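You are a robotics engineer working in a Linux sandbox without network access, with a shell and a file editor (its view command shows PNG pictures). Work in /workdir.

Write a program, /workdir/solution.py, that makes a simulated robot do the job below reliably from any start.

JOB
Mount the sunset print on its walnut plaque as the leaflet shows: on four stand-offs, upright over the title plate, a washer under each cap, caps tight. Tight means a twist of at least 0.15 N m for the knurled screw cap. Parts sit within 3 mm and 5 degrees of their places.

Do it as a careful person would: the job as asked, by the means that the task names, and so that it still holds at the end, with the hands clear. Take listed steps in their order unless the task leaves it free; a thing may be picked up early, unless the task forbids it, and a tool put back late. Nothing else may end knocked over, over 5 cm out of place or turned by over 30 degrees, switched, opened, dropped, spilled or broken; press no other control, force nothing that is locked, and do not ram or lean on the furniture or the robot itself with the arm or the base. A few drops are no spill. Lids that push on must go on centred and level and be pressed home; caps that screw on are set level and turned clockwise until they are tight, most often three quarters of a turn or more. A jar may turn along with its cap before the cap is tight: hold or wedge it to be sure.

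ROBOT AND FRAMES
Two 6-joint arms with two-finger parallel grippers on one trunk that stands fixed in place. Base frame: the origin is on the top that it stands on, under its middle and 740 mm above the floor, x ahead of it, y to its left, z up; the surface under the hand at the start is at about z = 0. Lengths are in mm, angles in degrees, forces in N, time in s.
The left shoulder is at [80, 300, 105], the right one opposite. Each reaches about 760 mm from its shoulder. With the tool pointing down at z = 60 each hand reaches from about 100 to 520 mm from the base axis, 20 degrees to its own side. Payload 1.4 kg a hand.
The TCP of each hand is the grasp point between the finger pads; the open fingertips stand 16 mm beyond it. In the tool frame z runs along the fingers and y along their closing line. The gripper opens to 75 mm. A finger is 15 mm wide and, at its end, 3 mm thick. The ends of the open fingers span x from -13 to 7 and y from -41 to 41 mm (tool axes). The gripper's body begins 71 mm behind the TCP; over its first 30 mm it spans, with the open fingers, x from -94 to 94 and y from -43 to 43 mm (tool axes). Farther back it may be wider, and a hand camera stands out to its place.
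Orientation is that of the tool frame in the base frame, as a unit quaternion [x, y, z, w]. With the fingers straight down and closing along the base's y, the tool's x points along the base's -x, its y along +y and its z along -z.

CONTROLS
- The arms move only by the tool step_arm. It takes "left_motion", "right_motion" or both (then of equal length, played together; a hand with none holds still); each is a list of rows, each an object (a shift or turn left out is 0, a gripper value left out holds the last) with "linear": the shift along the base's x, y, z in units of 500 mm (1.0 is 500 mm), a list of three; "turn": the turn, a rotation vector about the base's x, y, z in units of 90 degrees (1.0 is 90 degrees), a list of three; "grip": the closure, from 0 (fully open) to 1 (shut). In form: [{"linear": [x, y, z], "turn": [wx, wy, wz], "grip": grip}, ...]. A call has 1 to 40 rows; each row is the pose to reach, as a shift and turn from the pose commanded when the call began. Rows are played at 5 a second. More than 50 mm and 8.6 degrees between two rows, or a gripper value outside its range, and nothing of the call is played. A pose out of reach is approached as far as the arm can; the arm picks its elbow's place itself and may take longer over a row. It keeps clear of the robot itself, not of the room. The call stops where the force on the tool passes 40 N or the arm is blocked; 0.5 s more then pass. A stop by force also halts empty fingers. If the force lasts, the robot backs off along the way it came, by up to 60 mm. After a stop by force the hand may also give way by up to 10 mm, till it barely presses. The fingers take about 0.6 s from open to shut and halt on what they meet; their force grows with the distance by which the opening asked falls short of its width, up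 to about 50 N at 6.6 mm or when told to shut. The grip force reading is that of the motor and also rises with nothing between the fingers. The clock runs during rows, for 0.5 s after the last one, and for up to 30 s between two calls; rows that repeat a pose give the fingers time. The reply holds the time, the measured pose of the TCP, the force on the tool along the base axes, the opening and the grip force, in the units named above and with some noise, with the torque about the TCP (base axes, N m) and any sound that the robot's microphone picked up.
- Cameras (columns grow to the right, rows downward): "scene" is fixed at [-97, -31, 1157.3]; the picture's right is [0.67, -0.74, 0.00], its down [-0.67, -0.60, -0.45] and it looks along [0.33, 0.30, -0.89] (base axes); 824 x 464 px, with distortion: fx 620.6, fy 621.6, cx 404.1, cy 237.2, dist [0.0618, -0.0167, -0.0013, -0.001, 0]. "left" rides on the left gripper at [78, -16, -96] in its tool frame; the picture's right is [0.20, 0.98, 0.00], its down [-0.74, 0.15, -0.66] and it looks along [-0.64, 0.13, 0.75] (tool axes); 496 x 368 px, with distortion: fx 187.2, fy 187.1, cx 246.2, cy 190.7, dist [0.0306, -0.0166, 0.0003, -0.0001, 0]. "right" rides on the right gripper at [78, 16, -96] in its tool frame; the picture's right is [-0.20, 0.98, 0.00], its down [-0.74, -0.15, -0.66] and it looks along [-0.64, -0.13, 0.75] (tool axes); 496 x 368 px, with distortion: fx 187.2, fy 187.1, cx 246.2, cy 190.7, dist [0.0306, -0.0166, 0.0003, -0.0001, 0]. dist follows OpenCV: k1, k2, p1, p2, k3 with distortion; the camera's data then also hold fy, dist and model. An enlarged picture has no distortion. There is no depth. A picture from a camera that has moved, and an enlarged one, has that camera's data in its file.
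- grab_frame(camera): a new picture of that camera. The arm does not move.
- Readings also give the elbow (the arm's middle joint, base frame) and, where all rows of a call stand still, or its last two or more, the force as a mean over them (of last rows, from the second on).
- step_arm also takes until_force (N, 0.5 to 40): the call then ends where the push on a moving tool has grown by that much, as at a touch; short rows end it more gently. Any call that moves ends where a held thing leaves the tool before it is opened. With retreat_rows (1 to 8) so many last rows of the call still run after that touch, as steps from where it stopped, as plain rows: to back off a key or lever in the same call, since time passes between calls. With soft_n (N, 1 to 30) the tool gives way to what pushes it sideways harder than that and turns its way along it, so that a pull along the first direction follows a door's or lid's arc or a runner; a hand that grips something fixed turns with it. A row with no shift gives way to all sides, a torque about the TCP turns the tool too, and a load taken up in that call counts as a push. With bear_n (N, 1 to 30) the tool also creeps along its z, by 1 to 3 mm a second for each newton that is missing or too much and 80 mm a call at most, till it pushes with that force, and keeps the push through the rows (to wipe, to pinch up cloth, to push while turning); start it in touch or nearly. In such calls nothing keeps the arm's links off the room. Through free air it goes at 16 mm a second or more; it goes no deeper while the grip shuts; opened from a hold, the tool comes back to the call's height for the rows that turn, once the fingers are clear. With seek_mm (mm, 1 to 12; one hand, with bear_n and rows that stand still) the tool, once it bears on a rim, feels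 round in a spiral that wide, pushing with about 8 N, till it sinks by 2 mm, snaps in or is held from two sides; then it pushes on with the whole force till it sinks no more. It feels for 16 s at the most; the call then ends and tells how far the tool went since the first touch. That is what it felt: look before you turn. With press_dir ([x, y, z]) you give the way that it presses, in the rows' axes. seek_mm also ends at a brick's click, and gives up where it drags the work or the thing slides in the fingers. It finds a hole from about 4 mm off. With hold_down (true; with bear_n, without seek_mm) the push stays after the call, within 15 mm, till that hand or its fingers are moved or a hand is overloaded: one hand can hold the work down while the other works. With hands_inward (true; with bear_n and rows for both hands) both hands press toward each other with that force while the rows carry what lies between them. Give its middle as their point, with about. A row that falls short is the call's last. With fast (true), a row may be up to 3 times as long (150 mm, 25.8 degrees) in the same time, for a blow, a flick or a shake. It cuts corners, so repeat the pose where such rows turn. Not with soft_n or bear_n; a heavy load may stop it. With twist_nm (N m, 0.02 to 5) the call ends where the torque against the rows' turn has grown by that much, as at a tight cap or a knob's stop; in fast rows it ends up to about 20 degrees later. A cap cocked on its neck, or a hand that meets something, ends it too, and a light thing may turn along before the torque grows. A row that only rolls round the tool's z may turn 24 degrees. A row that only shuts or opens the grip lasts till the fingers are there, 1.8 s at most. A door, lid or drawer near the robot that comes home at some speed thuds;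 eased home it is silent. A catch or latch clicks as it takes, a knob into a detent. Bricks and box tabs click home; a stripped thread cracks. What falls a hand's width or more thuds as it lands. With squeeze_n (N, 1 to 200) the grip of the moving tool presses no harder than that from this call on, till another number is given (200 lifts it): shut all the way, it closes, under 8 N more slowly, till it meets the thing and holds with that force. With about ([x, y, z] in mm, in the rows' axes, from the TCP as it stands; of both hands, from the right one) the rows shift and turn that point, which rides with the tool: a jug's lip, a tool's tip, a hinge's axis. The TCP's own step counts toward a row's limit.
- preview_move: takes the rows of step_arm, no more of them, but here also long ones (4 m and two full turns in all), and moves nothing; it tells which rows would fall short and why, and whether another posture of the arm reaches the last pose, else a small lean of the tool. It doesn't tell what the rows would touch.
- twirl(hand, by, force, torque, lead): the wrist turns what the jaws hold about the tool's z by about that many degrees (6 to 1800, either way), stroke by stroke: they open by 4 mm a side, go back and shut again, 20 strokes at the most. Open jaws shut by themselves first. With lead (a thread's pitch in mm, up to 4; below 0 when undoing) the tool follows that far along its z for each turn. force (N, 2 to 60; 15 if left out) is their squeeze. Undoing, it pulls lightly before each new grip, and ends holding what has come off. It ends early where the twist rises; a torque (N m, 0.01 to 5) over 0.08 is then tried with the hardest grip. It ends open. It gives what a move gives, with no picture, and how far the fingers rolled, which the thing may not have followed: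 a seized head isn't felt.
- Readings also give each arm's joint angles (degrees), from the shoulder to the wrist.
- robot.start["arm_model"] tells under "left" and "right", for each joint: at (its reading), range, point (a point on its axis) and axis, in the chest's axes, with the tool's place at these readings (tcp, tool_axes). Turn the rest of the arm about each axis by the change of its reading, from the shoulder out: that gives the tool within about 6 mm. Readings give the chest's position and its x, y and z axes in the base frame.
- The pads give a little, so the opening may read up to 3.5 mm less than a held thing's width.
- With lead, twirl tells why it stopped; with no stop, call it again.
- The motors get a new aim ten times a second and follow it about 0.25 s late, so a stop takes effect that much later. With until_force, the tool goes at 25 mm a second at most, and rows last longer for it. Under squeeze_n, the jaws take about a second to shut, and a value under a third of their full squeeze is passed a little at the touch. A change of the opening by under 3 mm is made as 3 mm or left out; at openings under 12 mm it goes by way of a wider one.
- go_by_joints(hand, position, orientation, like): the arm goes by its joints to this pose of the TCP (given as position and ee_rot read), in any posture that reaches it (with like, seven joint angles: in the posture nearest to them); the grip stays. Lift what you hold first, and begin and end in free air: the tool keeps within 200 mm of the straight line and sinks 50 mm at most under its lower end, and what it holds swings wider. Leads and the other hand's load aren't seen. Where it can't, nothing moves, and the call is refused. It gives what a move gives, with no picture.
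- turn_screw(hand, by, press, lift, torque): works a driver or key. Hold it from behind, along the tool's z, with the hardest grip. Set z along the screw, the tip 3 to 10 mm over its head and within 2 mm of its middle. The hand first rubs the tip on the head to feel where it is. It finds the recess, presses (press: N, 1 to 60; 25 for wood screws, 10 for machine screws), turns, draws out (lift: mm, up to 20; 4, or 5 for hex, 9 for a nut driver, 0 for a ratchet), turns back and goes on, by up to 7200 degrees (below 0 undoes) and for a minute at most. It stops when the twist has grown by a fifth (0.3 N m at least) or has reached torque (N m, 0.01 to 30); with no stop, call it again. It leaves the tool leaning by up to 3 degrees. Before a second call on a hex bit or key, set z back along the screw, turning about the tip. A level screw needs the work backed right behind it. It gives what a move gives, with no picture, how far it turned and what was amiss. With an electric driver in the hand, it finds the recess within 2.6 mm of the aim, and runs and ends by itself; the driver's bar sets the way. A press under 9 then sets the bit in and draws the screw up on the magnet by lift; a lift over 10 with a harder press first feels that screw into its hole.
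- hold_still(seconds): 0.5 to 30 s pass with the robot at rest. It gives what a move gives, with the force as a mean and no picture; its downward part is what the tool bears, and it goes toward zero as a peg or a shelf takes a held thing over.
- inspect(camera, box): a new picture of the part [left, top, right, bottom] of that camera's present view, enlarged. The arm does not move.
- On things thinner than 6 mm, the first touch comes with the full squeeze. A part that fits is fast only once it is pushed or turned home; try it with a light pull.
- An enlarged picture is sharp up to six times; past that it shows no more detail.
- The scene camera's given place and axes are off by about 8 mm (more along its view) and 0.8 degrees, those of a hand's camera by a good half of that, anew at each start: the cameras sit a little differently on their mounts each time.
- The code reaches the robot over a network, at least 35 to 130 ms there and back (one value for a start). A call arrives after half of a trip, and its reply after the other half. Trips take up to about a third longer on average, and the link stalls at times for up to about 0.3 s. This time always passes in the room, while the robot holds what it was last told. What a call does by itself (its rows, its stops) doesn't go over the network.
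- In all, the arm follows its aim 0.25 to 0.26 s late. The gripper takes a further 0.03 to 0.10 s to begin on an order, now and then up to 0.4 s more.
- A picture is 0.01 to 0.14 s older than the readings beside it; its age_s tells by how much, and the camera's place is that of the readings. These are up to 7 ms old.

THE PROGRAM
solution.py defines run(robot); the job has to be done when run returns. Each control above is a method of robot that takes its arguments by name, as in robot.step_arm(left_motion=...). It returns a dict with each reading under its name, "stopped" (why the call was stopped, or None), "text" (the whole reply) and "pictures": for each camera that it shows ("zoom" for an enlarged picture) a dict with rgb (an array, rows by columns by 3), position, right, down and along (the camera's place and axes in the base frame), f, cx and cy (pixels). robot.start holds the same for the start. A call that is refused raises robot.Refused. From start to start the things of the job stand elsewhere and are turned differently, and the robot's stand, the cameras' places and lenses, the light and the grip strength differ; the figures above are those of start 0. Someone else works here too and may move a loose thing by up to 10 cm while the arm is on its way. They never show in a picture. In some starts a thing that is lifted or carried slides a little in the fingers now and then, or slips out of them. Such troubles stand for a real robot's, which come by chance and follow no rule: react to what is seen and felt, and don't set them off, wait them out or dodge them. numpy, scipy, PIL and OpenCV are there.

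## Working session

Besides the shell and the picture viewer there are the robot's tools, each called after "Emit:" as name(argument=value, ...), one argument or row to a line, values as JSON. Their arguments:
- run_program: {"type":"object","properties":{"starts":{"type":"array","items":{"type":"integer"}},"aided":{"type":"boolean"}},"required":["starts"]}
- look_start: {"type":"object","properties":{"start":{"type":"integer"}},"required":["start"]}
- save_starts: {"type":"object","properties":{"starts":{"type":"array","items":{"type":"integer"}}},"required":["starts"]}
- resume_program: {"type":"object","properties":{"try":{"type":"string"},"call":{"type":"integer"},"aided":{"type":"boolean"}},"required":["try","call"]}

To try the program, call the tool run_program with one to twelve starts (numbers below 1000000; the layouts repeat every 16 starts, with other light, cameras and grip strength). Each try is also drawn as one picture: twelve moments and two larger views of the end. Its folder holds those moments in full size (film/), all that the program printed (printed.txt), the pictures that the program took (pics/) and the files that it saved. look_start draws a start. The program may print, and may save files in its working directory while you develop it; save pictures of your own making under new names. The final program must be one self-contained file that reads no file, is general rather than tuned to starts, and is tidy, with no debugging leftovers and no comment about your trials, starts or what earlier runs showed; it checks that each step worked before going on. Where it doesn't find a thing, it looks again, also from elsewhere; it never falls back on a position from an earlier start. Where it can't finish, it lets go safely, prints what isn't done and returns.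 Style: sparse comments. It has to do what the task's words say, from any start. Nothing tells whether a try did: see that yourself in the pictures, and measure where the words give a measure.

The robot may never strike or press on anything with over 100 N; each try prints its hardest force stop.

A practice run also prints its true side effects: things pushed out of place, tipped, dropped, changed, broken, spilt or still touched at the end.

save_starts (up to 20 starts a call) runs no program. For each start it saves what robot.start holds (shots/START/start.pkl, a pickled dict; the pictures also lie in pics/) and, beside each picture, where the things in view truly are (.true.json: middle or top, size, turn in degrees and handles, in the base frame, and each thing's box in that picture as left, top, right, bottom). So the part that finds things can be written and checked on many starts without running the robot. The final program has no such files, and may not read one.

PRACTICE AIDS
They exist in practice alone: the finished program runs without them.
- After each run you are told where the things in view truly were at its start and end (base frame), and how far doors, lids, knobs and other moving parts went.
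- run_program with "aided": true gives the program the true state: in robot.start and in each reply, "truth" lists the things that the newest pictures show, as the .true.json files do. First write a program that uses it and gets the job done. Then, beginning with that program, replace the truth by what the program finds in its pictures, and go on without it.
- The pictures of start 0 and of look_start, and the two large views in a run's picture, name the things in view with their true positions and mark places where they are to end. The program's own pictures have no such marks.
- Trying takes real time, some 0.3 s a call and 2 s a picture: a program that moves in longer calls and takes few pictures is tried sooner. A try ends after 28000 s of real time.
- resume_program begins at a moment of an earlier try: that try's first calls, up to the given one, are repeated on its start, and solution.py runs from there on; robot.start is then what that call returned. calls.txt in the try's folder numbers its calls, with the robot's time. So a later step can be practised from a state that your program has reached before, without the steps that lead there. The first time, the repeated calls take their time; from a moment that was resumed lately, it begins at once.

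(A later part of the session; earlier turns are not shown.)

View /workdir/v/sheet0.png

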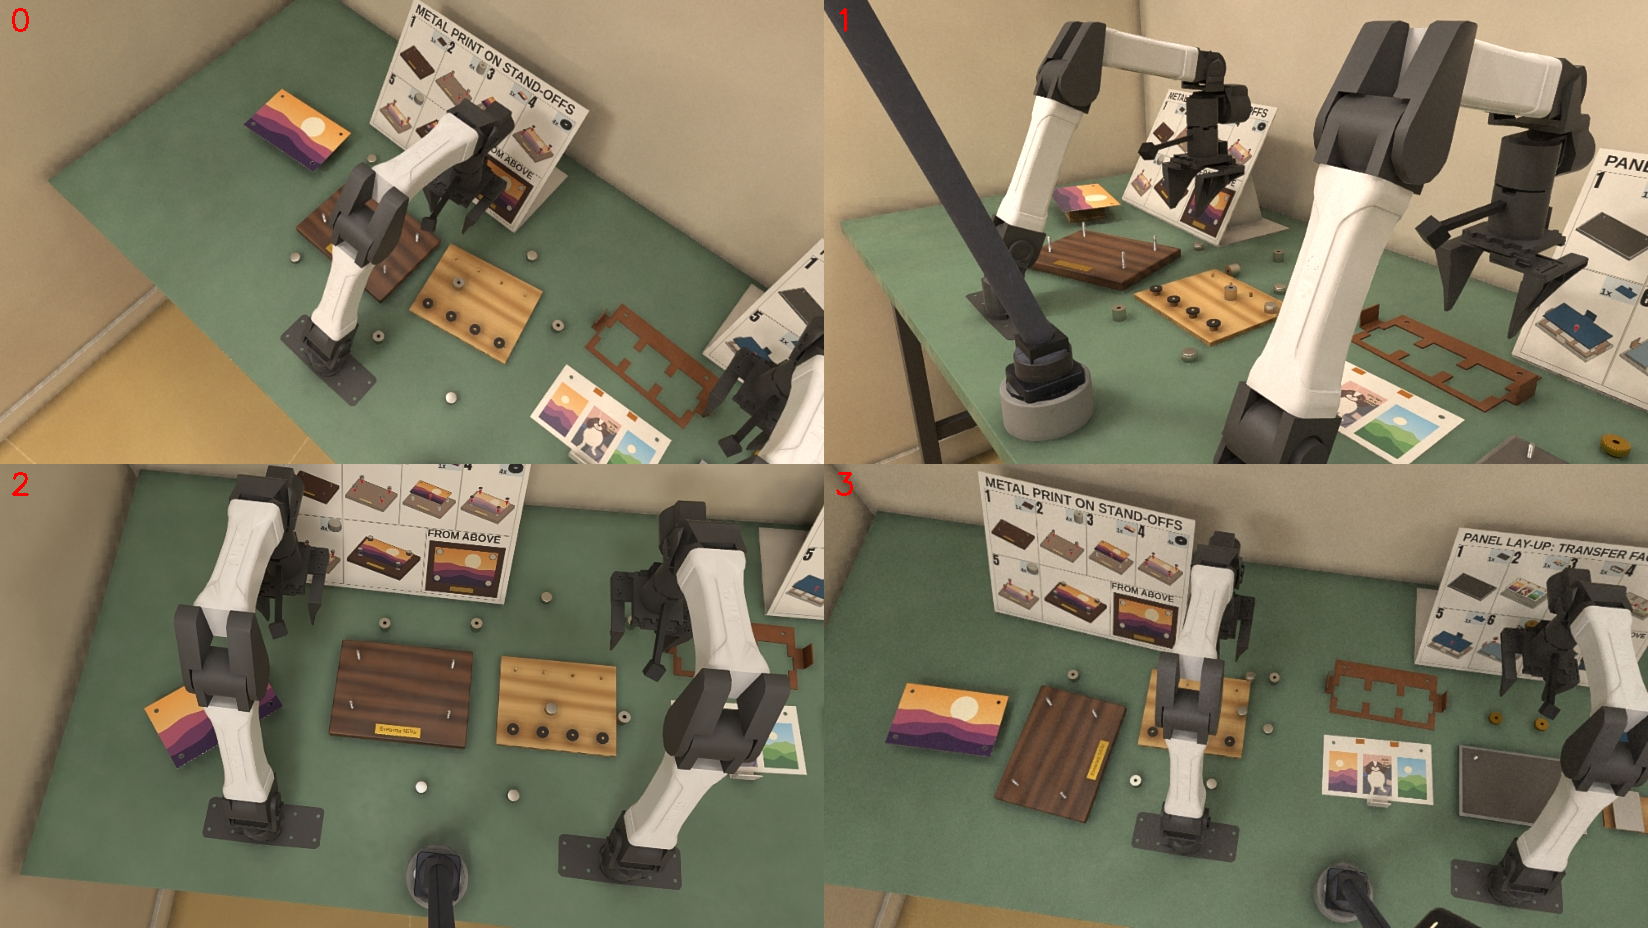

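View /workdir/v/sheet1.png

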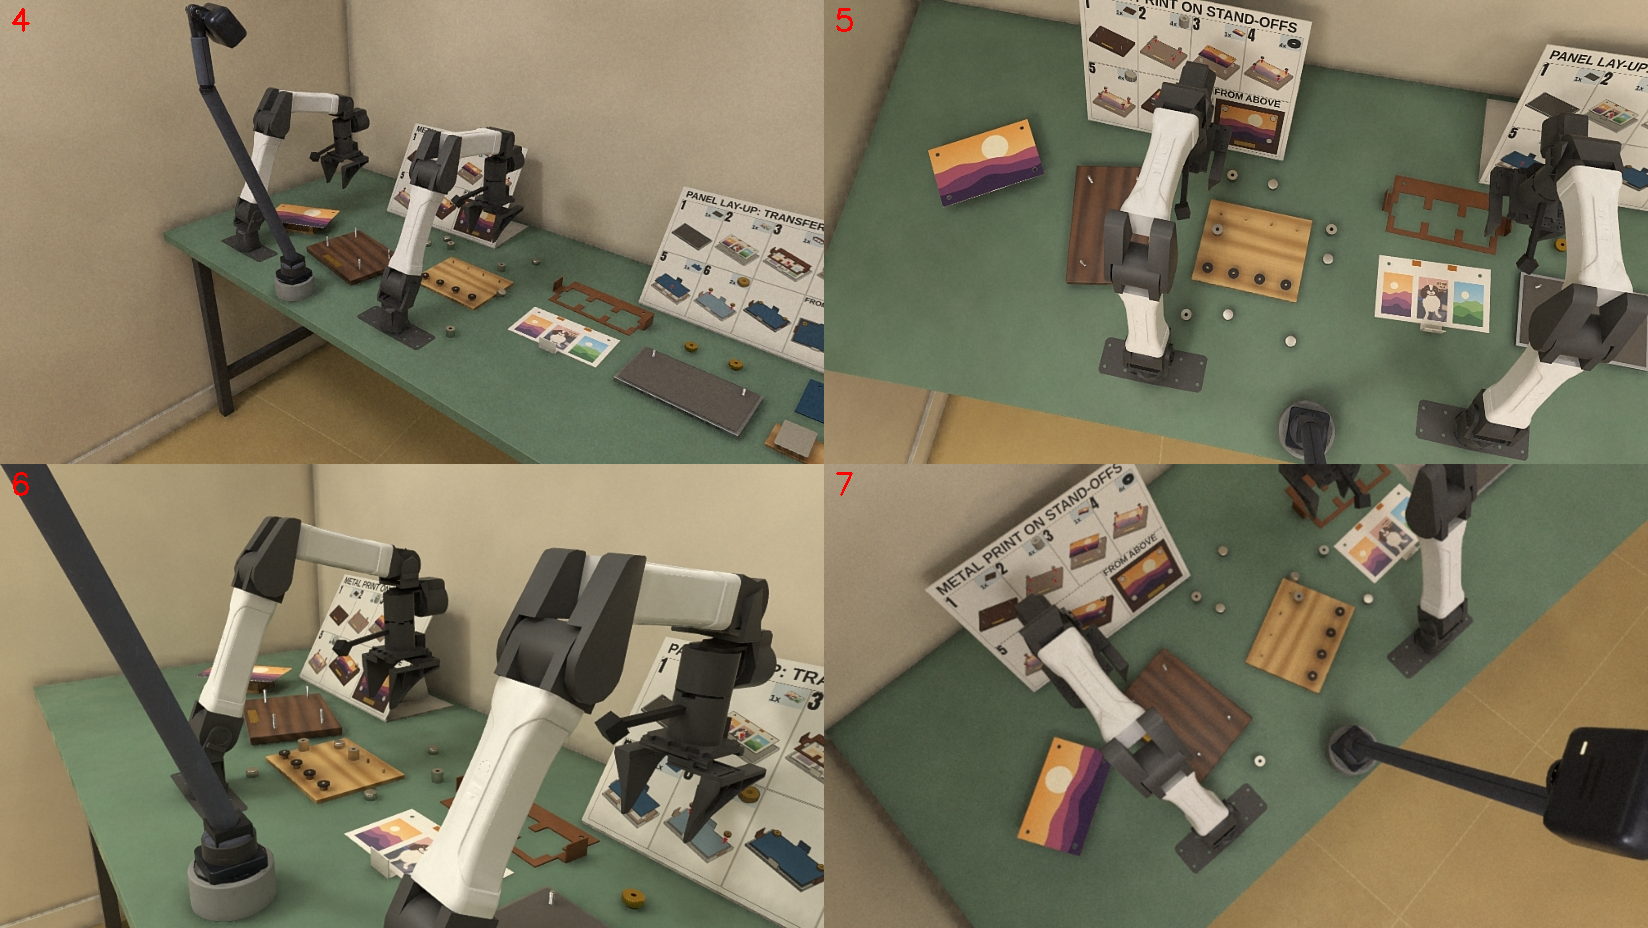

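View /workdir/v/sheet2.png

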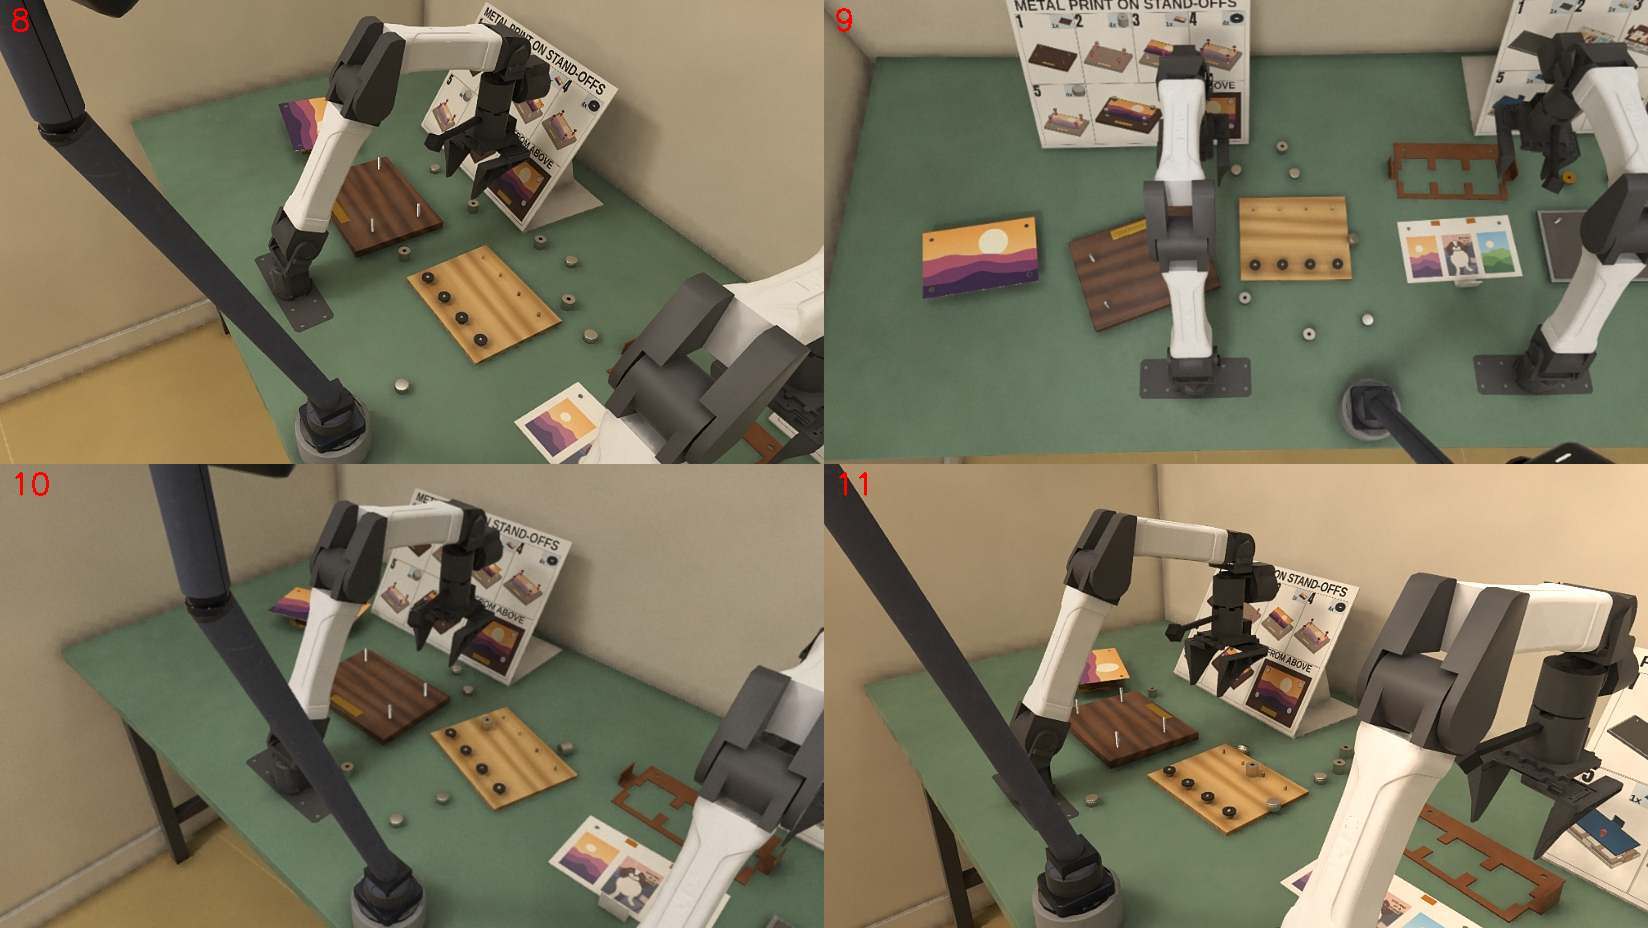

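View /workdir/v/sheet3.png

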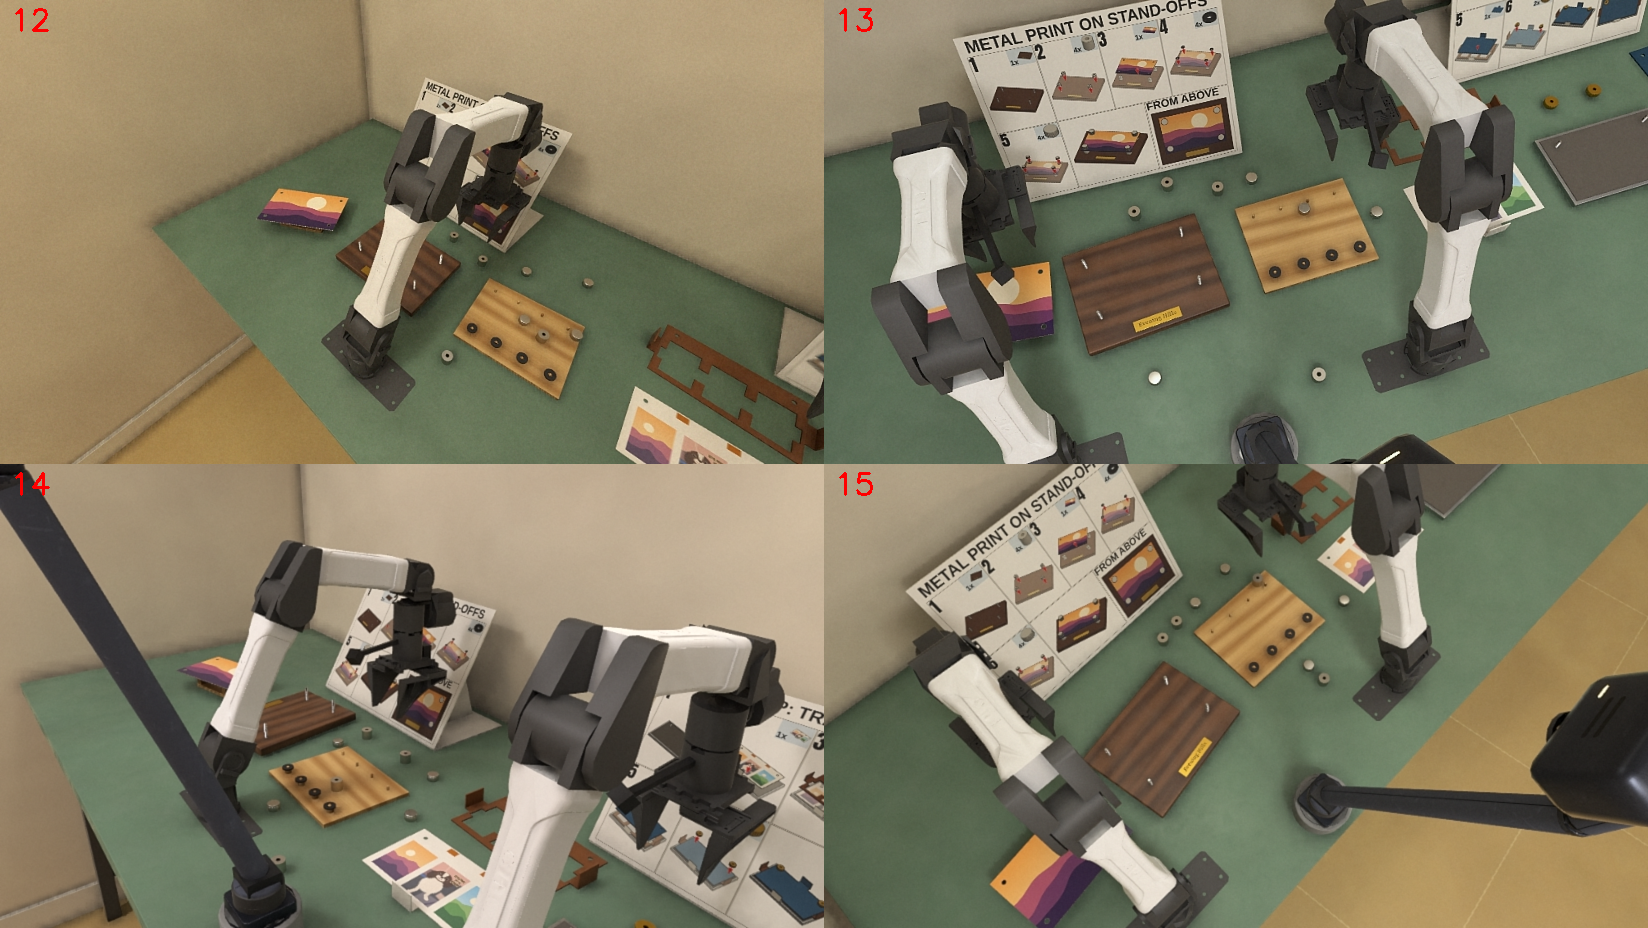

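```bash
cd /workdir; cat > solution.py <<'E'
import numpy as np, cv2, pickle
def run(robot):
    print([m for m in dir(robot) if not m.startswith('_')])
    print(robot.start.get('truth'))
    boxes={'leaf':[130,0,430,200],'leafa':[130,20,280,130],'leafb':[270,0,420,110],'leafc':[160,100,320,200],'leafd':[300,80,430,180],'plaque':[230,205,415,360],'board':[400,165,570,300]}
    for k,b in boxes.items():
        r=robot.inspect(camera='scene',box=b)
        z=r['pictures']['zoom']
        print(k,z['rgb'].shape,{a:v for a,v in z.items() if a!='rgb'})
        cv2.imwrite(k+'.png',z['rgb'][:,:,::-1])
    print(r['text']); print(r.keys())
    r=robot.inspect(camera='left',box=[148,100,348,250])
    z=r['pictures']['zoom']
    print(z['rgb'].shape,{a:v for a,v in z.items() if a!='rgb'})
    cv2.imwrite('l1.png',z['rgb'][:,:,::-1])
    r=robot.inspect(camera='left',box=[0,0,496,368])
    z=r['pictures']['zoom']
    print(z['rgb'].shape,{a:v for a,v in z.items() if a!='rgb'})
    cv2.imwrite('l2.png',z['rgb'][:,:,::-1])
    r=robot.step_arm(left_motion=[{'linear':[0,0,0.05]},{'linear':[0,0,0.1]}])
    print(r['text']); print(r.keys(), r['pictures'].keys())
    r=robot.preview_move(left_motion=[{'linear':[0,0,0.05]},{'linear':[0.9,0,0.1]}])
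    print(r['text']); print(r.keys())
    r=robot.grab_frame(camera='left')
    print(r['text']); print(r.keys())
    r=robot.hold_still(seconds=0.5)
    print(r['text']); print(r.keys())
E
```

```text
(no output)
```

Emit:
run_program(
  starts=[13],
  aided=true,
)

```text
start 13: the program ran to its end; ended at 3 s after 13 calls; force stops 0; side effects: none; picture: runs/003_start13/film.png
truly, at the start (base frame, mm): walnut plaque middle [319.0, 104.0, 25.0], turned -87.0 degrees; sunset metal print middle [340.0, 356.0, 41.0], turned -97.0 degrees; stand-off barrel middle [493.0, 18.0, 10.0], turned -90.0 degrees; nylon washer middle [265.0, -112.0, 19.0], turned -180.0 degrees; stand-off barrel middle [452.0, 90.0, 10.0], turned -118.0 degrees; nylon washer middle [265.0, -164.0, 19.0], turned -180.0 degrees; stand-off barrel middle [455.0, -68.0, 10.0], turned 161.0 degrees; nylon washer middle [265.0, -216.0, 19.0], turned -180.0 degrees; stand-off barrel middle [80.0, -120.0, 10.0], turned -173.0 degrees; nylon washer middle [265.0, -268.0, 19.0], turned -180.0 degrees; knurled screw cap middle [366.0, -203.0, 14.0], turned 12.0 degrees; knurled screw cap middle [156.0, 130.0, 6.0], turned 43.0 degrees; knurled screw cap middle [460.0, -135.0, 6.0], turned -139.0 degrees; knurled screw cap middle [323.0, -326.0, 6.0], turned 83.0 degrees; hardware board middle [323.0, -190.0, 10.0], turned -90.0 degrees; window frame middle [463.0, -510.0, 14.0], turned -92.0 degrees
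truly, at the end (base frame, mm): walnut plaque middle [319.0, 104.0, 25.0], turned -87.0 degrees; sunset metal print middle [340.0, 356.0, 41.0], turned -97.0 degrees; stand-off barrel middle [493.0, 18.0, 10.0], turned -90.0 degrees; nylon washer middle [265.0, -112.0, 19.0], turned -180.0 degrees; stand-off barrel middle [452.0, 90.0, 10.0], turned -118.0 degrees; nylon washer middle [265.0, -164.0, 19.0], turned -180.0 degrees; stand-off barrel middle [455.0, -68.0, 10.0], turned 161.0 degrees; nylon washer middle [265.0, -216.0, 19.0], turned -180.0 degrees; stand-off barrel middle [80.0, -120.0, 10.0], turned -173.0 degrees; nylon washer middle [265.0, -268.0, 19.0], turned -180.0 degrees; knurled screw cap middle [366.0, -203.0, 14.0], turned 12.0 degrees; knurled screw cap middle [156.0, 130.0, 6.0], turned 43.0 degrees; knurled screw cap middle [460.0, -135.0, 6.0], turned -139.0 degrees; knurled screw cap middle [323.0, -326.0, 6.0], turned 83.0 degrees; hardware board middle [323.0, -190.0, 10.0], turned -90.0 degrees; window frame middle [463.0, -510.0, 14.0], turned -92.0 degrees
t the shoulder); short by 18.0 mm and 0.0 degrees)
right_position: [398.5, -293.4, 122.5]
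right_ee_rot: [0.005, 1.0, 0.007, -0.007]
right_wrist_force: [0.8, 1.0, 0.4]
right_ft_torque: [0.02, -0.01, -0.02]
right_width: 74.9
right_grip_force: 0.1
right_joint angles: [0.5, 25.6, 0.0, 73.8, 81.4, 89.1, 1.1]
right_elbow: [193.9, -299.0, 343.0]
left joints allow a turn about the tool's z of: [120.0, -120.0]
chest position: [0.1, 0.1, 104.8]
chest axes: [[1.0, 0.0, 0.0], [0.0, 1.0, 0.0], [0.0, 0.0, 1.0]]
dict_keys(['stopped', 'text', 'clock', 'left_position', 'left_ee_rot', 'left_wrist_force', 'left_ft_torque', 'left_width', 'left_grip_force', 'left_joint angles', 'left_elbow', 'left hand out of reach, approached as far as the arm can', 'right_position', 'right_ee_rot', 'right_wrist_force', 'right_ft_torque', 'right_width', 'right_grip_force', 'right_joint angles', 'right_elbow', "left joints allow a turn about the tool's z of", 'chest position', 'chest axes', 'truth', 'pictures']) dict_keys([])
left hand would fall short: row 1, 2 (row 1: joint 4 at its end (1 is at the shoulder); short by 25.0 mm and 0.0 degrees; no clear posture reaches the last pose from here)
dict_keys(['stopped', 'text', 'left hand would fall short', 'truth', 'pictures'])
taken
dict_keys(['stopped', 'text', 'taken', 'truth', 'pictures'])
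clock: 3.0
left_position: [396.3, 293.2, 150.5]
left_ee_rot: [-0.003, 1.0, -0.006, -0.001]
left_wrist_force: [-1.0, -0.4, -1.2]
left_mean force: [-1.56, 0.16, -1.11]
left_ft_torque: [-0.01, -0.04, 0.0]
left_width: 74.9
left_grip_force: 0.0
left_joint angles: [0.7, 25.3, 0.0, 67.8, 87.0, 89.3, 1.0]
left_elbow: [193.0, 298.0, 343.9]
right_position: [398.5, -293.4, 122.5]
right_ee_rot: [0.005, 1.0, 0.007, -0.007]
right_wrist_force: [-0.3, -0.4, 0.5]
right_mean force: [0.17, 0.02, -0.24]
right_ft_torque: [0.01, -0.04, 0.0]
right_width: 74.9
right_grip_force: 0.1
right_joint angles: [0.5, 25.6, 0.0, 73.8, 81.4, 89.1, 1.1]
right_elbow: [193.9, -299.0, 343.0]
chest position: [0.1, 0.1, 104.8]
chest axes: [[1.0, 0.0, 0.0], [0.0, 1.0, 0.0], [0.0, 0.0, 1.0]]
dict_keys(['stopped', 'text', 'clock', 'left_position', 'left_ee_rot', 'left_wrist_force', 'left_mean force', 'left_ft_torque', 'left_width', 'left_grip_force', 'left_joint angles', 'left_elbow', 'right_position', 'right_ee_rot', 'right_wrist_force', 'right_mean force', 'right_ft_torque', 'right_width', 'right_grip_force', 'right_joint angles', 'right_elbow', 'chest position', 'chest axes', 'truth', 'pictures'])
```

```bash
cd /workdir; ls runs/003_start13 runs/003_start13/pics; cut -c1-400 runs/003_start13/printed.txt | head -60; cat runs/003_start13/calls.txt
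```

```text
runs/003_start13:
board.png
calls.txt
film
film.png
l1.png
l2.png
leaf.png
leafa.png
leafb.png
leafc.png
leafd.png
pics
plaque.png
printed.txt
solution.py

runs/003_start13/pics:
000_left.json
000_left.png
000_right.json
000_right.png
000_scene.json
000_scene.png
001_zoom.json
001_zoom.png
002_zoom.json
002_zoom.png
003_zoom.json
003_zoom.png
004_zoom.json
004_zoom.png
005_zoom.json
005_zoom.png
006_zoom.json
006_zoom.png
007_zoom.json
007_zoom.png
008_zoom.json
008_zoom.png
009_zoom.json
009_zoom.png
012_left.json
012_left.png
['Refused', 'start']
[{'name': 'walnut plaque', 'centre': [319.0, 104.0, 25.0], 'size': [244.0, 183.0, 51.0], 'yaw': -87.0, 'tilt': 0, 'foot_top_z': [0.0, 51.0]}, {'name': 'sunset metal print', 'centre': [340.0, 356.0, 41.0], 'size': [203.0, 127.0, 1.0], 'yaw': -97.0, 'tilt': 0, 'foot_top_z': [40.0, 41.0]}, {'name': 'stand-off barrel', 'centre': [493.0, 18.0, 10.0], 'size': [21.0, 21.0, 19.0], 'yaw': -90.0, 'tilt': 0,
leaf (460, 824, 3) {'position': array([-84.7,  74.7, 997.6]), 'right': array([-0.314 , -0.9494,  0.    ]), 'down': array([-0.862 ,  0.2851, -0.4191]), 'along': array([ 0.3979, -0.1316, -0.908 ]), 'f': 1441.8, 'cx': 696.2, 'cy': 544.7, 'age_s': 0.092}
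leafa (460, 824, 3) {'position': array([-84.7,  74.7, 997.6]), 'right': array([-0.314 , -0.9494,  0.    ]), 'down': array([-0.862 ,  0.2851, -0.4191]), 'along': array([ 0.3979, -0.1316, -0.908 ]), 'f': 2617.2, 'cx': 1240.2, 'cy': 904.2, 'age_s': 0.106}
leafb (460, 824, 3) {'position': array([-84.7,  74.7, 997.6]), 'right': array([-0.314 , -0.9494,  0.    ]), 'down': array([-0.862 ,  0.2851, -0.4191]), 'along': array([ 0.3979, -0.1316, -0.908 ]), 'f': 2632.9, 'cx': 660.7, 'cy': 994.8, 'age_s': 0.119}
leafc (460, 824, 3) {'position': array([-84.7,  74.7, 997.6]), 'right': array([-0.314 , -0.9494,  0.    ]), 'down': array([-0.862 ,  0.2851, -0.4191]), 'along': array([ 0.3979, -0.1316, -0.908 ]), 'f': 2865.8, 'cx': 1162.6, 'cy': 628.9, 'age_s': 0.066}
leafd (460, 824, 3) {'position': array([-84.7,  74.7, 997.6]), 'right': array([-0.314 , -0.9494,  0.    ]), 'down': array([-0.862 ,  0.2851, -0.4191]), 'along': array([ 0.3979, -0.1316, -0.908 ]), 'f': 2875.2, 'cx': 592.3, 'cy': 723.6, 'age_s': 0.079}
plaque (460, 824, 3) {'position': array([-84.7,  74.7, 997.6]), 'right': array([-0.314 , -0.9494,  0.    ]), 'down': array([-0.862 ,  0.2851, -0.4191]), 'along': array([ 0.3979, -0.1316, -0.908 ]), 'f': 1846.5, 'cx': 653.1, 'cy': 95.6, 'age_s': 0.102}
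board (460, 824, 3) {'position': array([-84.7,  74.7, 997.6]), 'right': array([-0.314 , -0.9494,  0.    ]), 'down': array([-0.862 ,  0.2851, -0.4191]), 'along': array([ 0.3979, -0.1316, -0.908 ]), 'f': 2119.4, 'cx': 136.5, 'cy': 245.9, 'age_s': 0.116}
3.42 times; it has an f, cx and cy of its own
dict_keys(['stopped', 'text', '3.42 times; it has an f, cx and cy of its own', 'truth', 'pictures'])
(369, 496, 3) {'position': array([318.9, 277.5, 217.4]), 'right': array([-0.208 ,  0.9781, -0.0069]), 'down': array([0.7488, 0.1637, 0.6423]), 'along': array([ 0.6294,  0.1285, -0.7664]), 'f': 462.3, 'cx': 243.5, 'cy': 222.6, 'age_s': 0.029}
(369, 496, 3) {'position': array([318.9, 277.5, 217.4]), 'right': array([-0.208 ,  0.9781, -0.0069]), 'down': array([0.7488, 0.1637, 0.6423]), 'along': array([ 0.6294,  0.1285, -0.7664]), 'f': 171.9, 'cx': 244.2, 'cy': 194.1, 'age_s': 0.023}
clock: 1.8
left_position: [396.3, 293.2, 150.4]
left_ee_rot: [-0.003, 1.0, -0.006, -0.001]
left_wrist_force: [-3.3, -0.5, -1.3]
left_ft_torque: [0.01, -0.05, 0.01]
left_width: 74.9
left_grip_force: 0.1
left_joint angles: [0.7, 25.3, 0.0, 67.8, 87.0, 89.3, 1.0]
left_elbow: [193.0, 298.0, 343.9]
left hand out of reach, approached as far as the arm can: row 2 (row 2: joint 4 at its end (1 is at the shoulder); short by 18.0 mm and 0.0 degrees)
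right_position: [398.5, -293.4, 122.5]
right_ee_rot: [0.005, 1.0, 0.007, -0.007]
right_wrist_force: [0.8, 1.0, 0.4]
right_ft_torque: [0.02, -0.01, -0.02]
right_width: 74.9
right_grip_force: 0.1
right_joint angles: [0.5, 25.6, 0.0, 73.8, 81.4, 89.1, 1.1]
right_elbow: [193.9, -299.0, 343.0]
left joints allow a turn about the tool's z of: [120.0, -120.0]
chest position: [0.1, 0.1, 104.8]
chest axes: [[1.0, 0.0, 0.0], [0.0, 1.0, 0.0], [0.0, 0.0, 1.0]]
dict_keys(['stopped', 'text', 'clock', 'left_position', 'left_ee_rot', 'left_wrist_force', 'left_ft_torque', 'left_width', 'left_grip_force', 'left_joint angles', 'left_elbow', 'left hand out of reach, approached as far as the arm can', 'right_position', 'right_ee_rot', 'right_wrist_force', 'right_ft_torque', 'right_width', 'right_grip_force', 'right_joint angles', 'right_elbow', "left joints allo
left hand would fall short: row 1, 2 (row 1: joint 4 at its end (1 is at the shoulder); short by 25.0 mm and 0.0 degrees; no clear posture reaches the last pose from here)
dict_keys(['stopped', 'text', 'left hand would fall short', 'truth', 'pictures'])
taken
dict_keys(['stopped', 'text', 'taken', 'truth', 'pictures'])
clock: 3.0
left_position: [396.3, 293.2, 150.5]
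left_ee_rot: [-0.003, 1.0, -0.006, -0.001]
left_wrist_force: [-1.0, -0.4, -1.2]
left_mean force: [-1.56, 0.16, -1.11]
left_ft_torque: [-0.01, -0.04, 0.0]
left_width: 74.9
left_grip_force: 0.0
left_joint angles: [0.7, 25.3, 0.0, 67.8, 87.0, 89.3, 1.0]
left_elbow: [193.0, 298.0, 343.9]
right_position: [398.5, -293.4, 122.5]
right_ee_rot: [0.005, 1.0, 0.007, -0.007]
right_wrist_force: [-0.3, -0.4, 0.5]
right_mean force: [0.17, 0.02, -0.24]
right_ft_torque: [0.01, -0.04, 0.0]
right_width: 74.9
right_grip_force: 0.1
right_joint angles: [0.5, 25.6, 0.0, 73.8, 81.4, 89.1, 1.1]
right_elbow: [193.9, -299.0, 343.0]
chest position: [0.1, 0.1, 104.8]
chest axes: [[1.0, 0.0, 0.0], [0.0, 1.0, 0.0], [0.0, 0.0, 1.0]]
1 0.1 s inspect
2 0.1 s inspect
3 0.2 s inspect
4 0.3 s inspect
5 0.4 s inspect
6 0.5 s inspect
7 0.6 s inspect
8 0.7 s inspect
9 0.7 s inspect
10 1.8 s step_arm
11 1.9 s preview_move
12 1.9 s grab_frame
13 3.0 s hold_still
```

```bash
cd /workdir/runs/003_start13; python3 -c "
import cv2,numpy as np
r=lambda n:cv2.imread(n+'.png')
cv2.imwrite('/workdir/v/a.png',np.vstack([np.hstack([r('leafa'),r('leafb')]),np.hstack([r('leafc'),r('leafd')]),np.hstack([r('plaque'),r('board')])]))
cv2.imwrite('/workdir/v/b.png',np.hstack([r('l1'),r('l2')]))
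"
```

```text
(no output)
```

View /workdir/v/a.png

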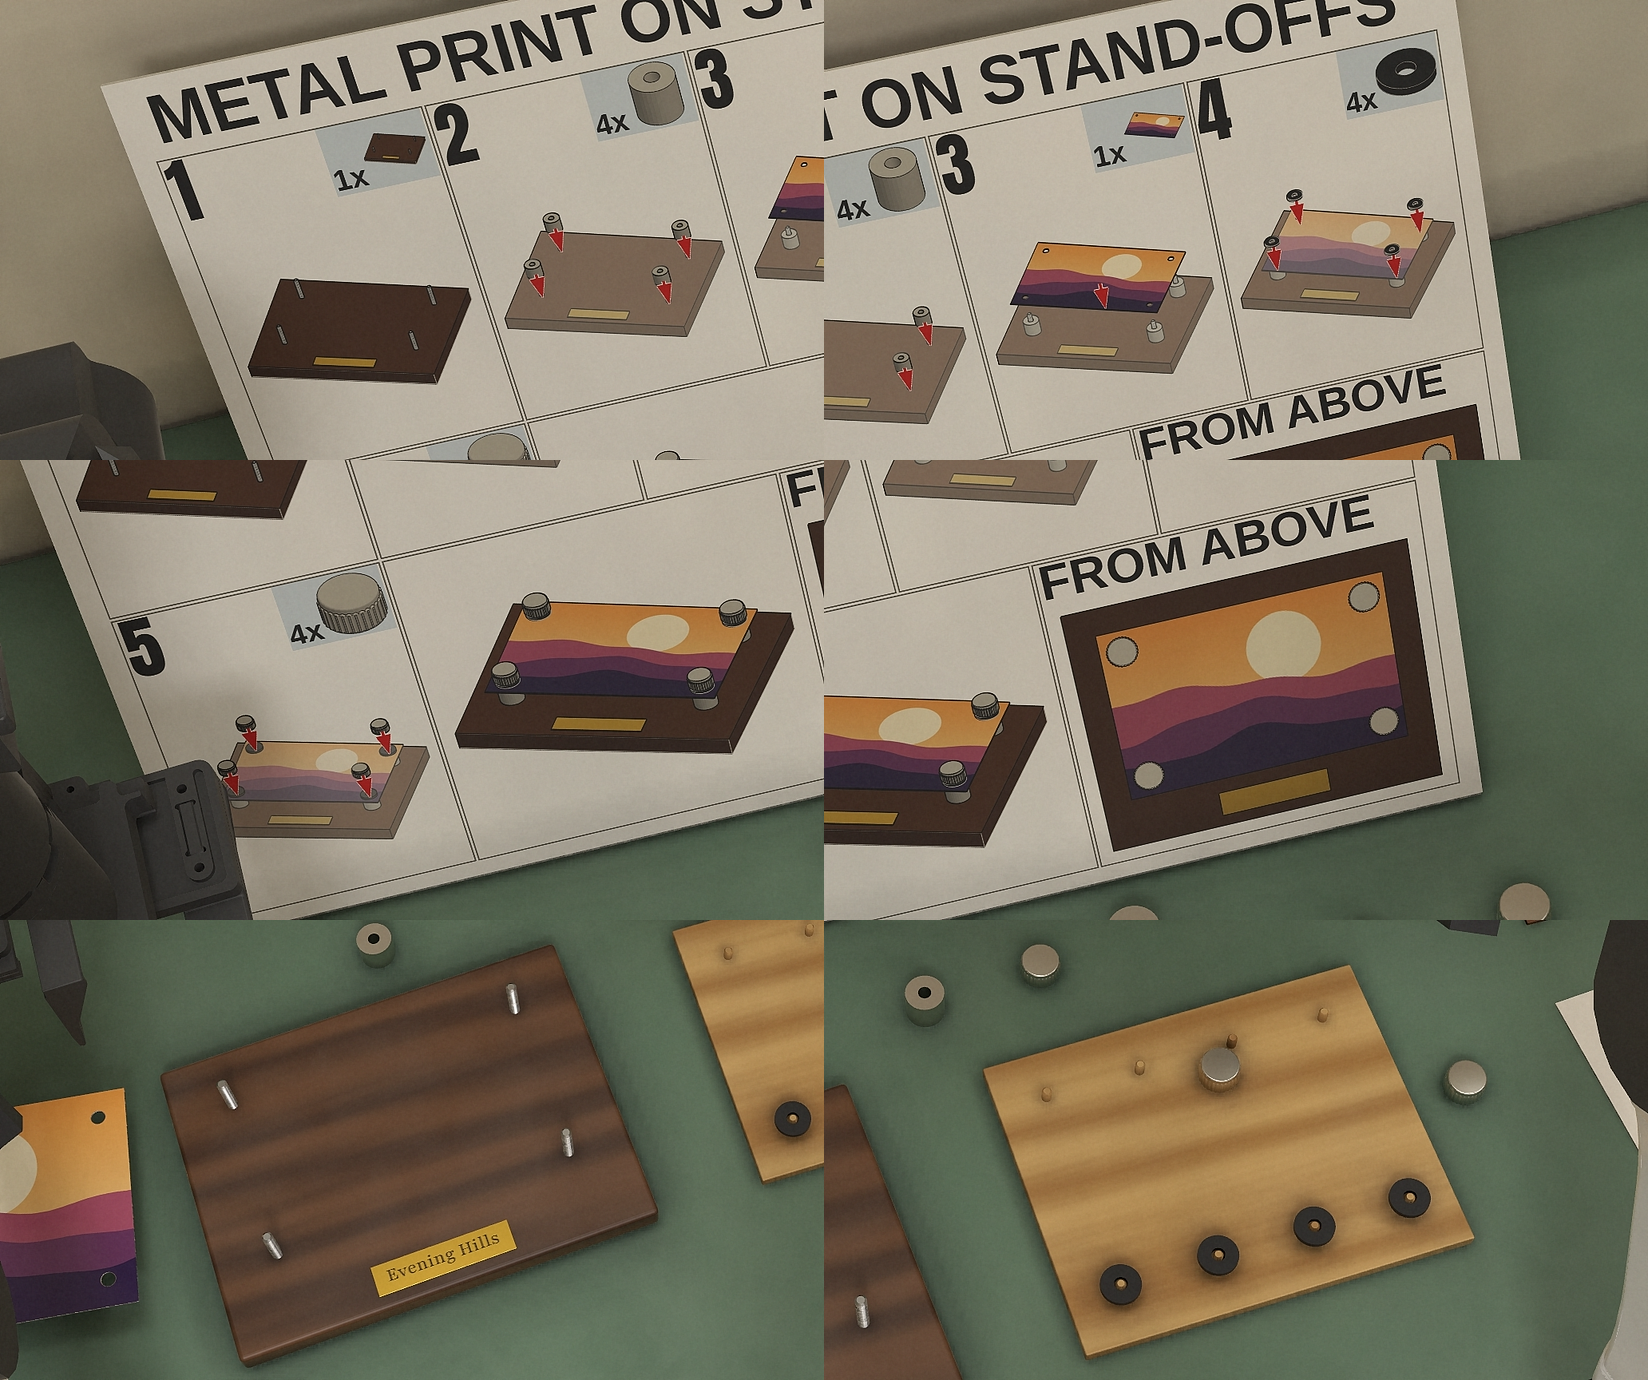

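View /workdir/v/b.png

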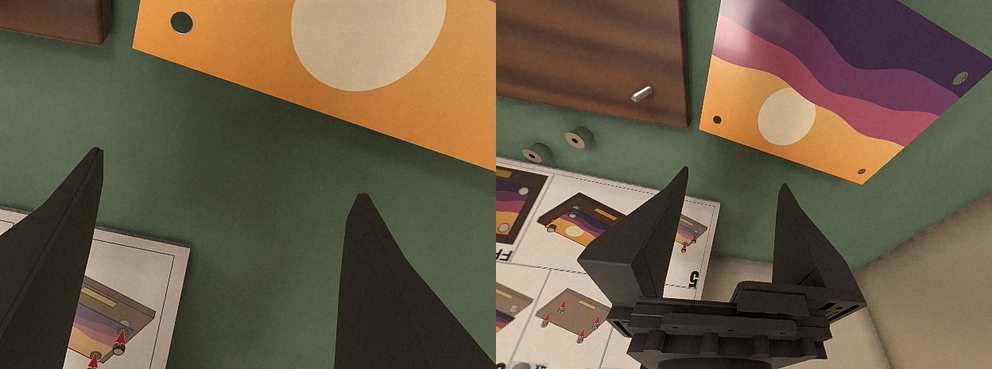

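```bash
mkdir -p /workdir/src /workdir/exp; cd /workdir; cat > kin_check.py <<'E'
import pickle,numpy as np
from scipy.spatial.transform import Rotation as Rot
np.set_printoptions(precision=2,suppress=True,linewidth=150)
for s in [0,5,13]:
  d=pickle.load(open(f'shots/{s}/start.pkl','rb'))
  for side in ['left','right']:
    m=d['arm_model'][side]
    P=np.array(m['point']);A=np.array(m['axis']);at=np.array(m['at'])
    # move to canonical q: j1=0,j2=0,j3=90,j4=0,j5=90,j6=0
    q=np.array([0,0,0,90,0,90,0.])
    R=np.eye(3);t=np.zeros(3);out=[]
    for i in range(7):
        if i==2: continue
        out.append((R@P[i]+t,R@A[i]))
        Ri=Rot.from_rotvec(np.radians(q[i]-at[i])*A[i]/np.linalg.norm(A[i])).as_matrix()
        t=t+R@(P[i]-Ri@P[i]);R=R@Ri
    print(s,side)
    for p,a in out: print('  ',p,a)
    print('  tcp',R@m['tcp']+t,(R@np.array(m['tool_axes']).T).round(4).tolist())
    p=d['pictures'][side]
    Rt=Rot.from_quat(d[side+'_ee_rot']).as_matrix()
    print('  cam',Rt.T@(p['position']-d[side+'_position']),(Rt.T@np.c_[p['right'],p['down'],p['along']]).T.round(4).tolist())
E
python3 kin_check.py
```

```text
0 left
   [ 60.  300.  -40.9] [ 0.  0. -1.]
   [ 80.   300.02   0.  ] [-0.  1.  0.]
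   [ 79.96 299.93 264.04] [-0.  1.  0.]
   [324.93 299.95 324.05] [-0.  1. -0.]
   [399.   299.97 363.58] [0. 0. 1.]
   [434.24 299.97 324.08] [-1. -0.  0.]
  tcp [565.27 299.98 280.06] [[-0.0, -0.0, 1.0], [-0.0001, 1.0, 0.0], [-1.0, 0.0, -0.0001]]
  cam [ 78.39 -16.53 -96.14] [[0.2031, 0.9791, 0.001], [-0.7383, 0.1538, -0.6568], [-0.6431, 0.1327, 0.754]]
0 right
   [  60.  -300.   -40.9] [0. 0. 1.]
   [  80.   -299.97   -0.  ] [-0.  1.  0.]
   [  79.93 -299.94  264.05] [-0.  1.  0.]
   [ 324.99 -299.95  324.05] [-0.  1. -0.]
   [ 399.01 -299.96  363.53] [-0. -0. -1.]
   [ 434.31 -300.02  324.03] [ 1.  0. -0.]
  tcp [ 565.33 -300.01  280.04] [[-0.0001, -0.0001, 1.0], [-0.0, 1.0, 0.0], [-1.0, 0.0, -0.0001]]
  cam [ 77.37  16.15 -96.15] [[-0.2035, 0.9791, 0.0008], [-0.7388, -0.1529, -0.6562], [-0.6425, -0.1342, 0.7545]]
5 left
   [ 60.  300.  -40.9] [ 0.  0. -1.]
   [ 80. 300.  -0.] [0. 1. 0.]
   [ 79.97 300.02 264.09] [ 0.  1. -0.]
   [324.91 299.92 324.1 ] [ 0.  1. -0.]
   [398.93 300.   363.62] [-0. -0.  1.]
   [434.23 299.99 324.14] [-1.  0. -0.]
  tcp [565.23 299.98 280.12] [[0.0002, -0.0, 1.0], [-0.0001, 1.0, -0.0], [-1.0, -0.0001, 0.0001]]
  cam [ 78.64 -15.89 -95.94] [[0.2018, 0.9794, -0.0003], [-0.7375, 0.1518, -0.658], [-0.6444, 0.1331, 0.753]]
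5 right
   [  60.  -300.   -40.9] [0. 0. 1.]
   [  80.   -299.95    0.  ] [0. 1. 0.]
   [  79.96 -300.    264.02] [0. 1. 0.]
   [ 325.02 -299.99  324.04] [0. 1. 0.]
   [ 399.02 -299.98  363.49] [-0. -0. -1.]
   [ 434.33 -300.03  324.04] [ 1. -0. -0.]
  tcp [ 565.32 -300.06  280.02] [[-0.0001, 0.0, 1.0], [0.0, 1.0, -0.0], [-1.0, 0.0001, -0.0001]]
  cam [ 78.58  15.84 -96.08] [[-0.2023, 0.9793, -0.0005], [-0.7387, -0.153, -0.6564], [-0.643, -0.1325, 0.7544]]
13 left
   [ 60.  300.  -40.9] [ 0.  0. -1.]
   [ 80.   299.94   0.  ] [-0.  1.  0.]
   [ 80.03 299.99 264.01] [-0.  1. -0.]
   [325.03 299.97 324.07] [-0.  1.  0.]
   [398.99 300.04 363.49] [-0. -0.  1.]
   [434.35 300.08 324.07] [-1. -0. -0.]
  tcp [565.3  300.07 280.03] [[0.0001, -0.0001, 1.0], [0.0, 1.0, 0.0001], [-1.0, -0.0, 0.0001]]
  cam [ 77.75 -16.3  -96.28] [[0.2028, 0.9793, -0.0019], [-0.7392, 0.1517, -0.6562], [-0.6424, 0.1345, 0.7545]]
13 right
   [  60.  -300.   -40.9] [0. 0. 1.]
   [  80.   -299.97    0.  ] [-0.  1.  0.]
   [  80.02 -299.98  264.03] [-0.  1.  0.]
   [ 325.   -299.98  324.08] [-0.  1.  0.]
   [ 398.96 -300.01  363.51] [ 0. -0. -1.]
   [ 434.31 -299.97  324.01] [1. 0. 0.]
  tcp [ 565.27 -300.02  280.04] [[0.0, 0.0, 1.0], [-0.0001, 1.0, 0.0], [-1.0, -0.0001, 0.0001]]
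  cam [ 78.52  16.48 -96.48] [[-0.2032, 0.9792, -0.0012], [-0.7387, -0.1541, -0.6561], [-0.6425, -0.1325, 0.7547]]
```

```bash
cd /workdir; cat > src/kin.py <<'E'
import math
import numpy as np
import cv2
from scipy.spatial.transform import Rotation as Rot
from scipy.optimize import least_squares
from scipy import ndimage

UP = np.array([0., 0., 1.])


def vec(*a):
    return np.array(a, float)


def unit(v):
    return v / np.linalg.norm(v, axis=-1, keepdims=True)


def wrap(a):
    return (a + 180.) % 360. - 180.


def rotv(v):
    return Rot.from_rotvec(np.radians(v)).as_matrix()


def logr(R):
    return np.degrees(Rot.from_matrix(R).as_rotvec())


def rx(a):
    c, s = math.cos(math.radians(a)), math.sin(math.radians(a))
    return np.array([[1, 0, 0], [0, c, -s], [0, s, c]])


def ry(a):
    c, s = math.cos(math.radians(a)), math.sin(math.radians(a))
    return np.array([[c, 0, s], [0, 1, 0], [-s, 0, c]])


def rz(a):
    c, s = math.cos(math.radians(a)), math.sin(math.radians(a))
    return np.array([[c, -s, 0], [s, c, 0], [0, 0, 1]])


def pose(R=np.eye(3), p=(0, 0, 0)):
    T = np.eye(4)
    T[:3, :3], T[:3, 3] = R, p
    return T


def inv(T):
    return pose(T[:3, :3].T, -T[:3, :3].T @ T[:3, 3])


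def app(T, P):
    return np.asarray(P, float) @ T[:3, :3].T + T[:3, 3]


def shifted(T, d):
    return pose(T[:3, :3], T[:3, 3] + d)


def heading(v):
    return math.degrees(math.atan2(v[1], v[0]))


def down(yaw, lean=0.):
    """Fingers down, the camera looking toward yaw; lean swings the fingertips that way."""
    return rz(yaw) @ ry(180. - lean)


class Chain:
    """Kinematics of one arm. Angles: base, shoulder, elbow, wrist pitch, wrist yaw, roll."""
    SHOULDER, UPPER, FORE, DROP, WRIST = 20., 264., 245., 60., 74.
    HAND = vec(-44., 0., -166.3)

    def __init__(self, side, model, chest_z):
        self.sign = 1. if side == 'right' else -1.
        self.base = vec(*model['point'][0][:2], chest_z)
        lim = np.array([self.angles(r) for r in np.array(model['range']).T])
        self.lo, self.hi = lim.min(0), lim.max(0)

    def angles(self, j):
        return vec(self.sign * j[0], j[1], j[3], j[4], self.sign * (90. - j[5]), self.sign * j[6])

    def frames(self, q):
        R = rz(q[0])
        out = [pose(R, self.base)]
        for step, turn in (((self.SHOULDER, 0, 0), ry(q[1])), ((0, 0, self.UPPER), ry(q[2] - 90.)),
                           ((self.FORE, 0, self.DROP), ry(q[3])), ((self.WRIST, 0, 0), rz(q[4])),
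                           ((0, 0, 0), rx(q[5]))):
            out.append(out[-1] @ pose(turn, step))
        return out + [out[-1] @ pose(ry(90.)) @ pose(p=-self.HAND)]

    def fk(self, q):
        return self.frames(q)[-1]

    def ik(self, T):
        w = app(T, self.HAND) - self.base
        a1 = heading(w)
        M = rz(-a1) @ T[:3, :3] @ ry(-90.)
        a5 = math.degrees(math.asin(np.clip(M[1, 0], -1, 1)))
        pitch = math.degrees(math.atan2(-M[2, 0], M[0, 0]))
        a6 = math.degrees(math.atan2(-M[1, 2], M[1, 1]))
        r = math.hypot(w[0], w[1]) - self.SHOULDER - self.WRIST * math.cos(math.radians(pitch))
        h = w[2] + self.WRIST * math.sin(math.radians(pitch))
        d, fore = math.hypot(r, h), math.hypot(self.FORE, self.DROP)
        if not abs(self.UPPER - fore) + 1 < d < self.UPPER + fore - .01:
            return None
        a2 = math.degrees(math.atan2(r, h) - math.acos((self.UPPER ** 2 + d * d - fore ** 2) / (2 * self.UPPER * d)))
        bend = 180. - math.degrees(math.acos((self.UPPER ** 2 + fore ** 2 - d * d) / (2 * self.UPPER * fore)))
        a3 = bend + math.degrees(math.atan2(self.DROP, self.FORE))
        return vec(a1, a2, a3, wrap(pitch - a2 - a3 + 90.), a5, a6)

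    def room(self, q):
        """Degrees left to the nearest joint limit or to the stretched elbow."""
        if q is None:
            return -99.
        return min((q - self.lo).min(), (self.hi - q).min(), (q[2] - 22.) / 2)
E
cat > kin_check.py <<'E'
exec(open('src/kin.py').read())
import pickle
np.set_printoptions(precision=2,suppress=True,linewidth=150)
d=pickle.load(open(f'shots/0/start.pkl','rb'))
for side in ['left','right']:
    c=Chain(side,d['arm_model'][side],105.)
    q=c.angles(d['arm_model'][side]['at']);T=c.fk(q)
    print(c.lo,c.hi,q,T[:3,3],d[side+'_position'],Rot.from_matrix(T[:3,:3]).as_quat(),c.ik(T))
    for k in range(1000):
        q=np.random.uniform(c.lo,c.hi); q[2]=max(q[2],20);T=c.fk(q);q2=c.ik(T)
        assert q2 is not None and np.abs(c.fk(q2)-T).max()<1e-3
c=Chain('left',d['arm_model']['left'],105.)
for z in [20,60,100,150,200,250]:
  for lean in [-20,0,10,20,30,45]:
    s=''
    for yaw in [0,60,100]:
      rr=[r for r in range(40,800,4) if c.room(c.ik(pose(down(yaw,lean),(60+r,300,z))))>2]
      s+=f'   yaw {yaw}: {(rr[0],rr[-1]) if rr else None}'
    print(z,lean,s)
E
python3 kin_check.py
```

```text
[-173.  -88.    2.  -88.  -88. -118.] [148. 118. 175.  88.  88. 118.] [-0.62 25.11 77.02 78.51 -0.86 -1.08] [397.44 293.02 111.47] [397.4, 293.0, 111.6] [-0.    1.   -0.01 -0.01] [-0.62 25.11 77.02 78.51 -0.86 -1.08]Traceback (most recent call last):
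  File "/workdir/kin_check.py", line 11, in <module>
    assert q2 is not None and np.abs(c.fk(q2)-T).max()<1e-3
           ^^^^^^^^^^^^^^^^^^^^^^^^^^^^^^^^^^^^^^^^^^^^^^^^
AssertionError
```

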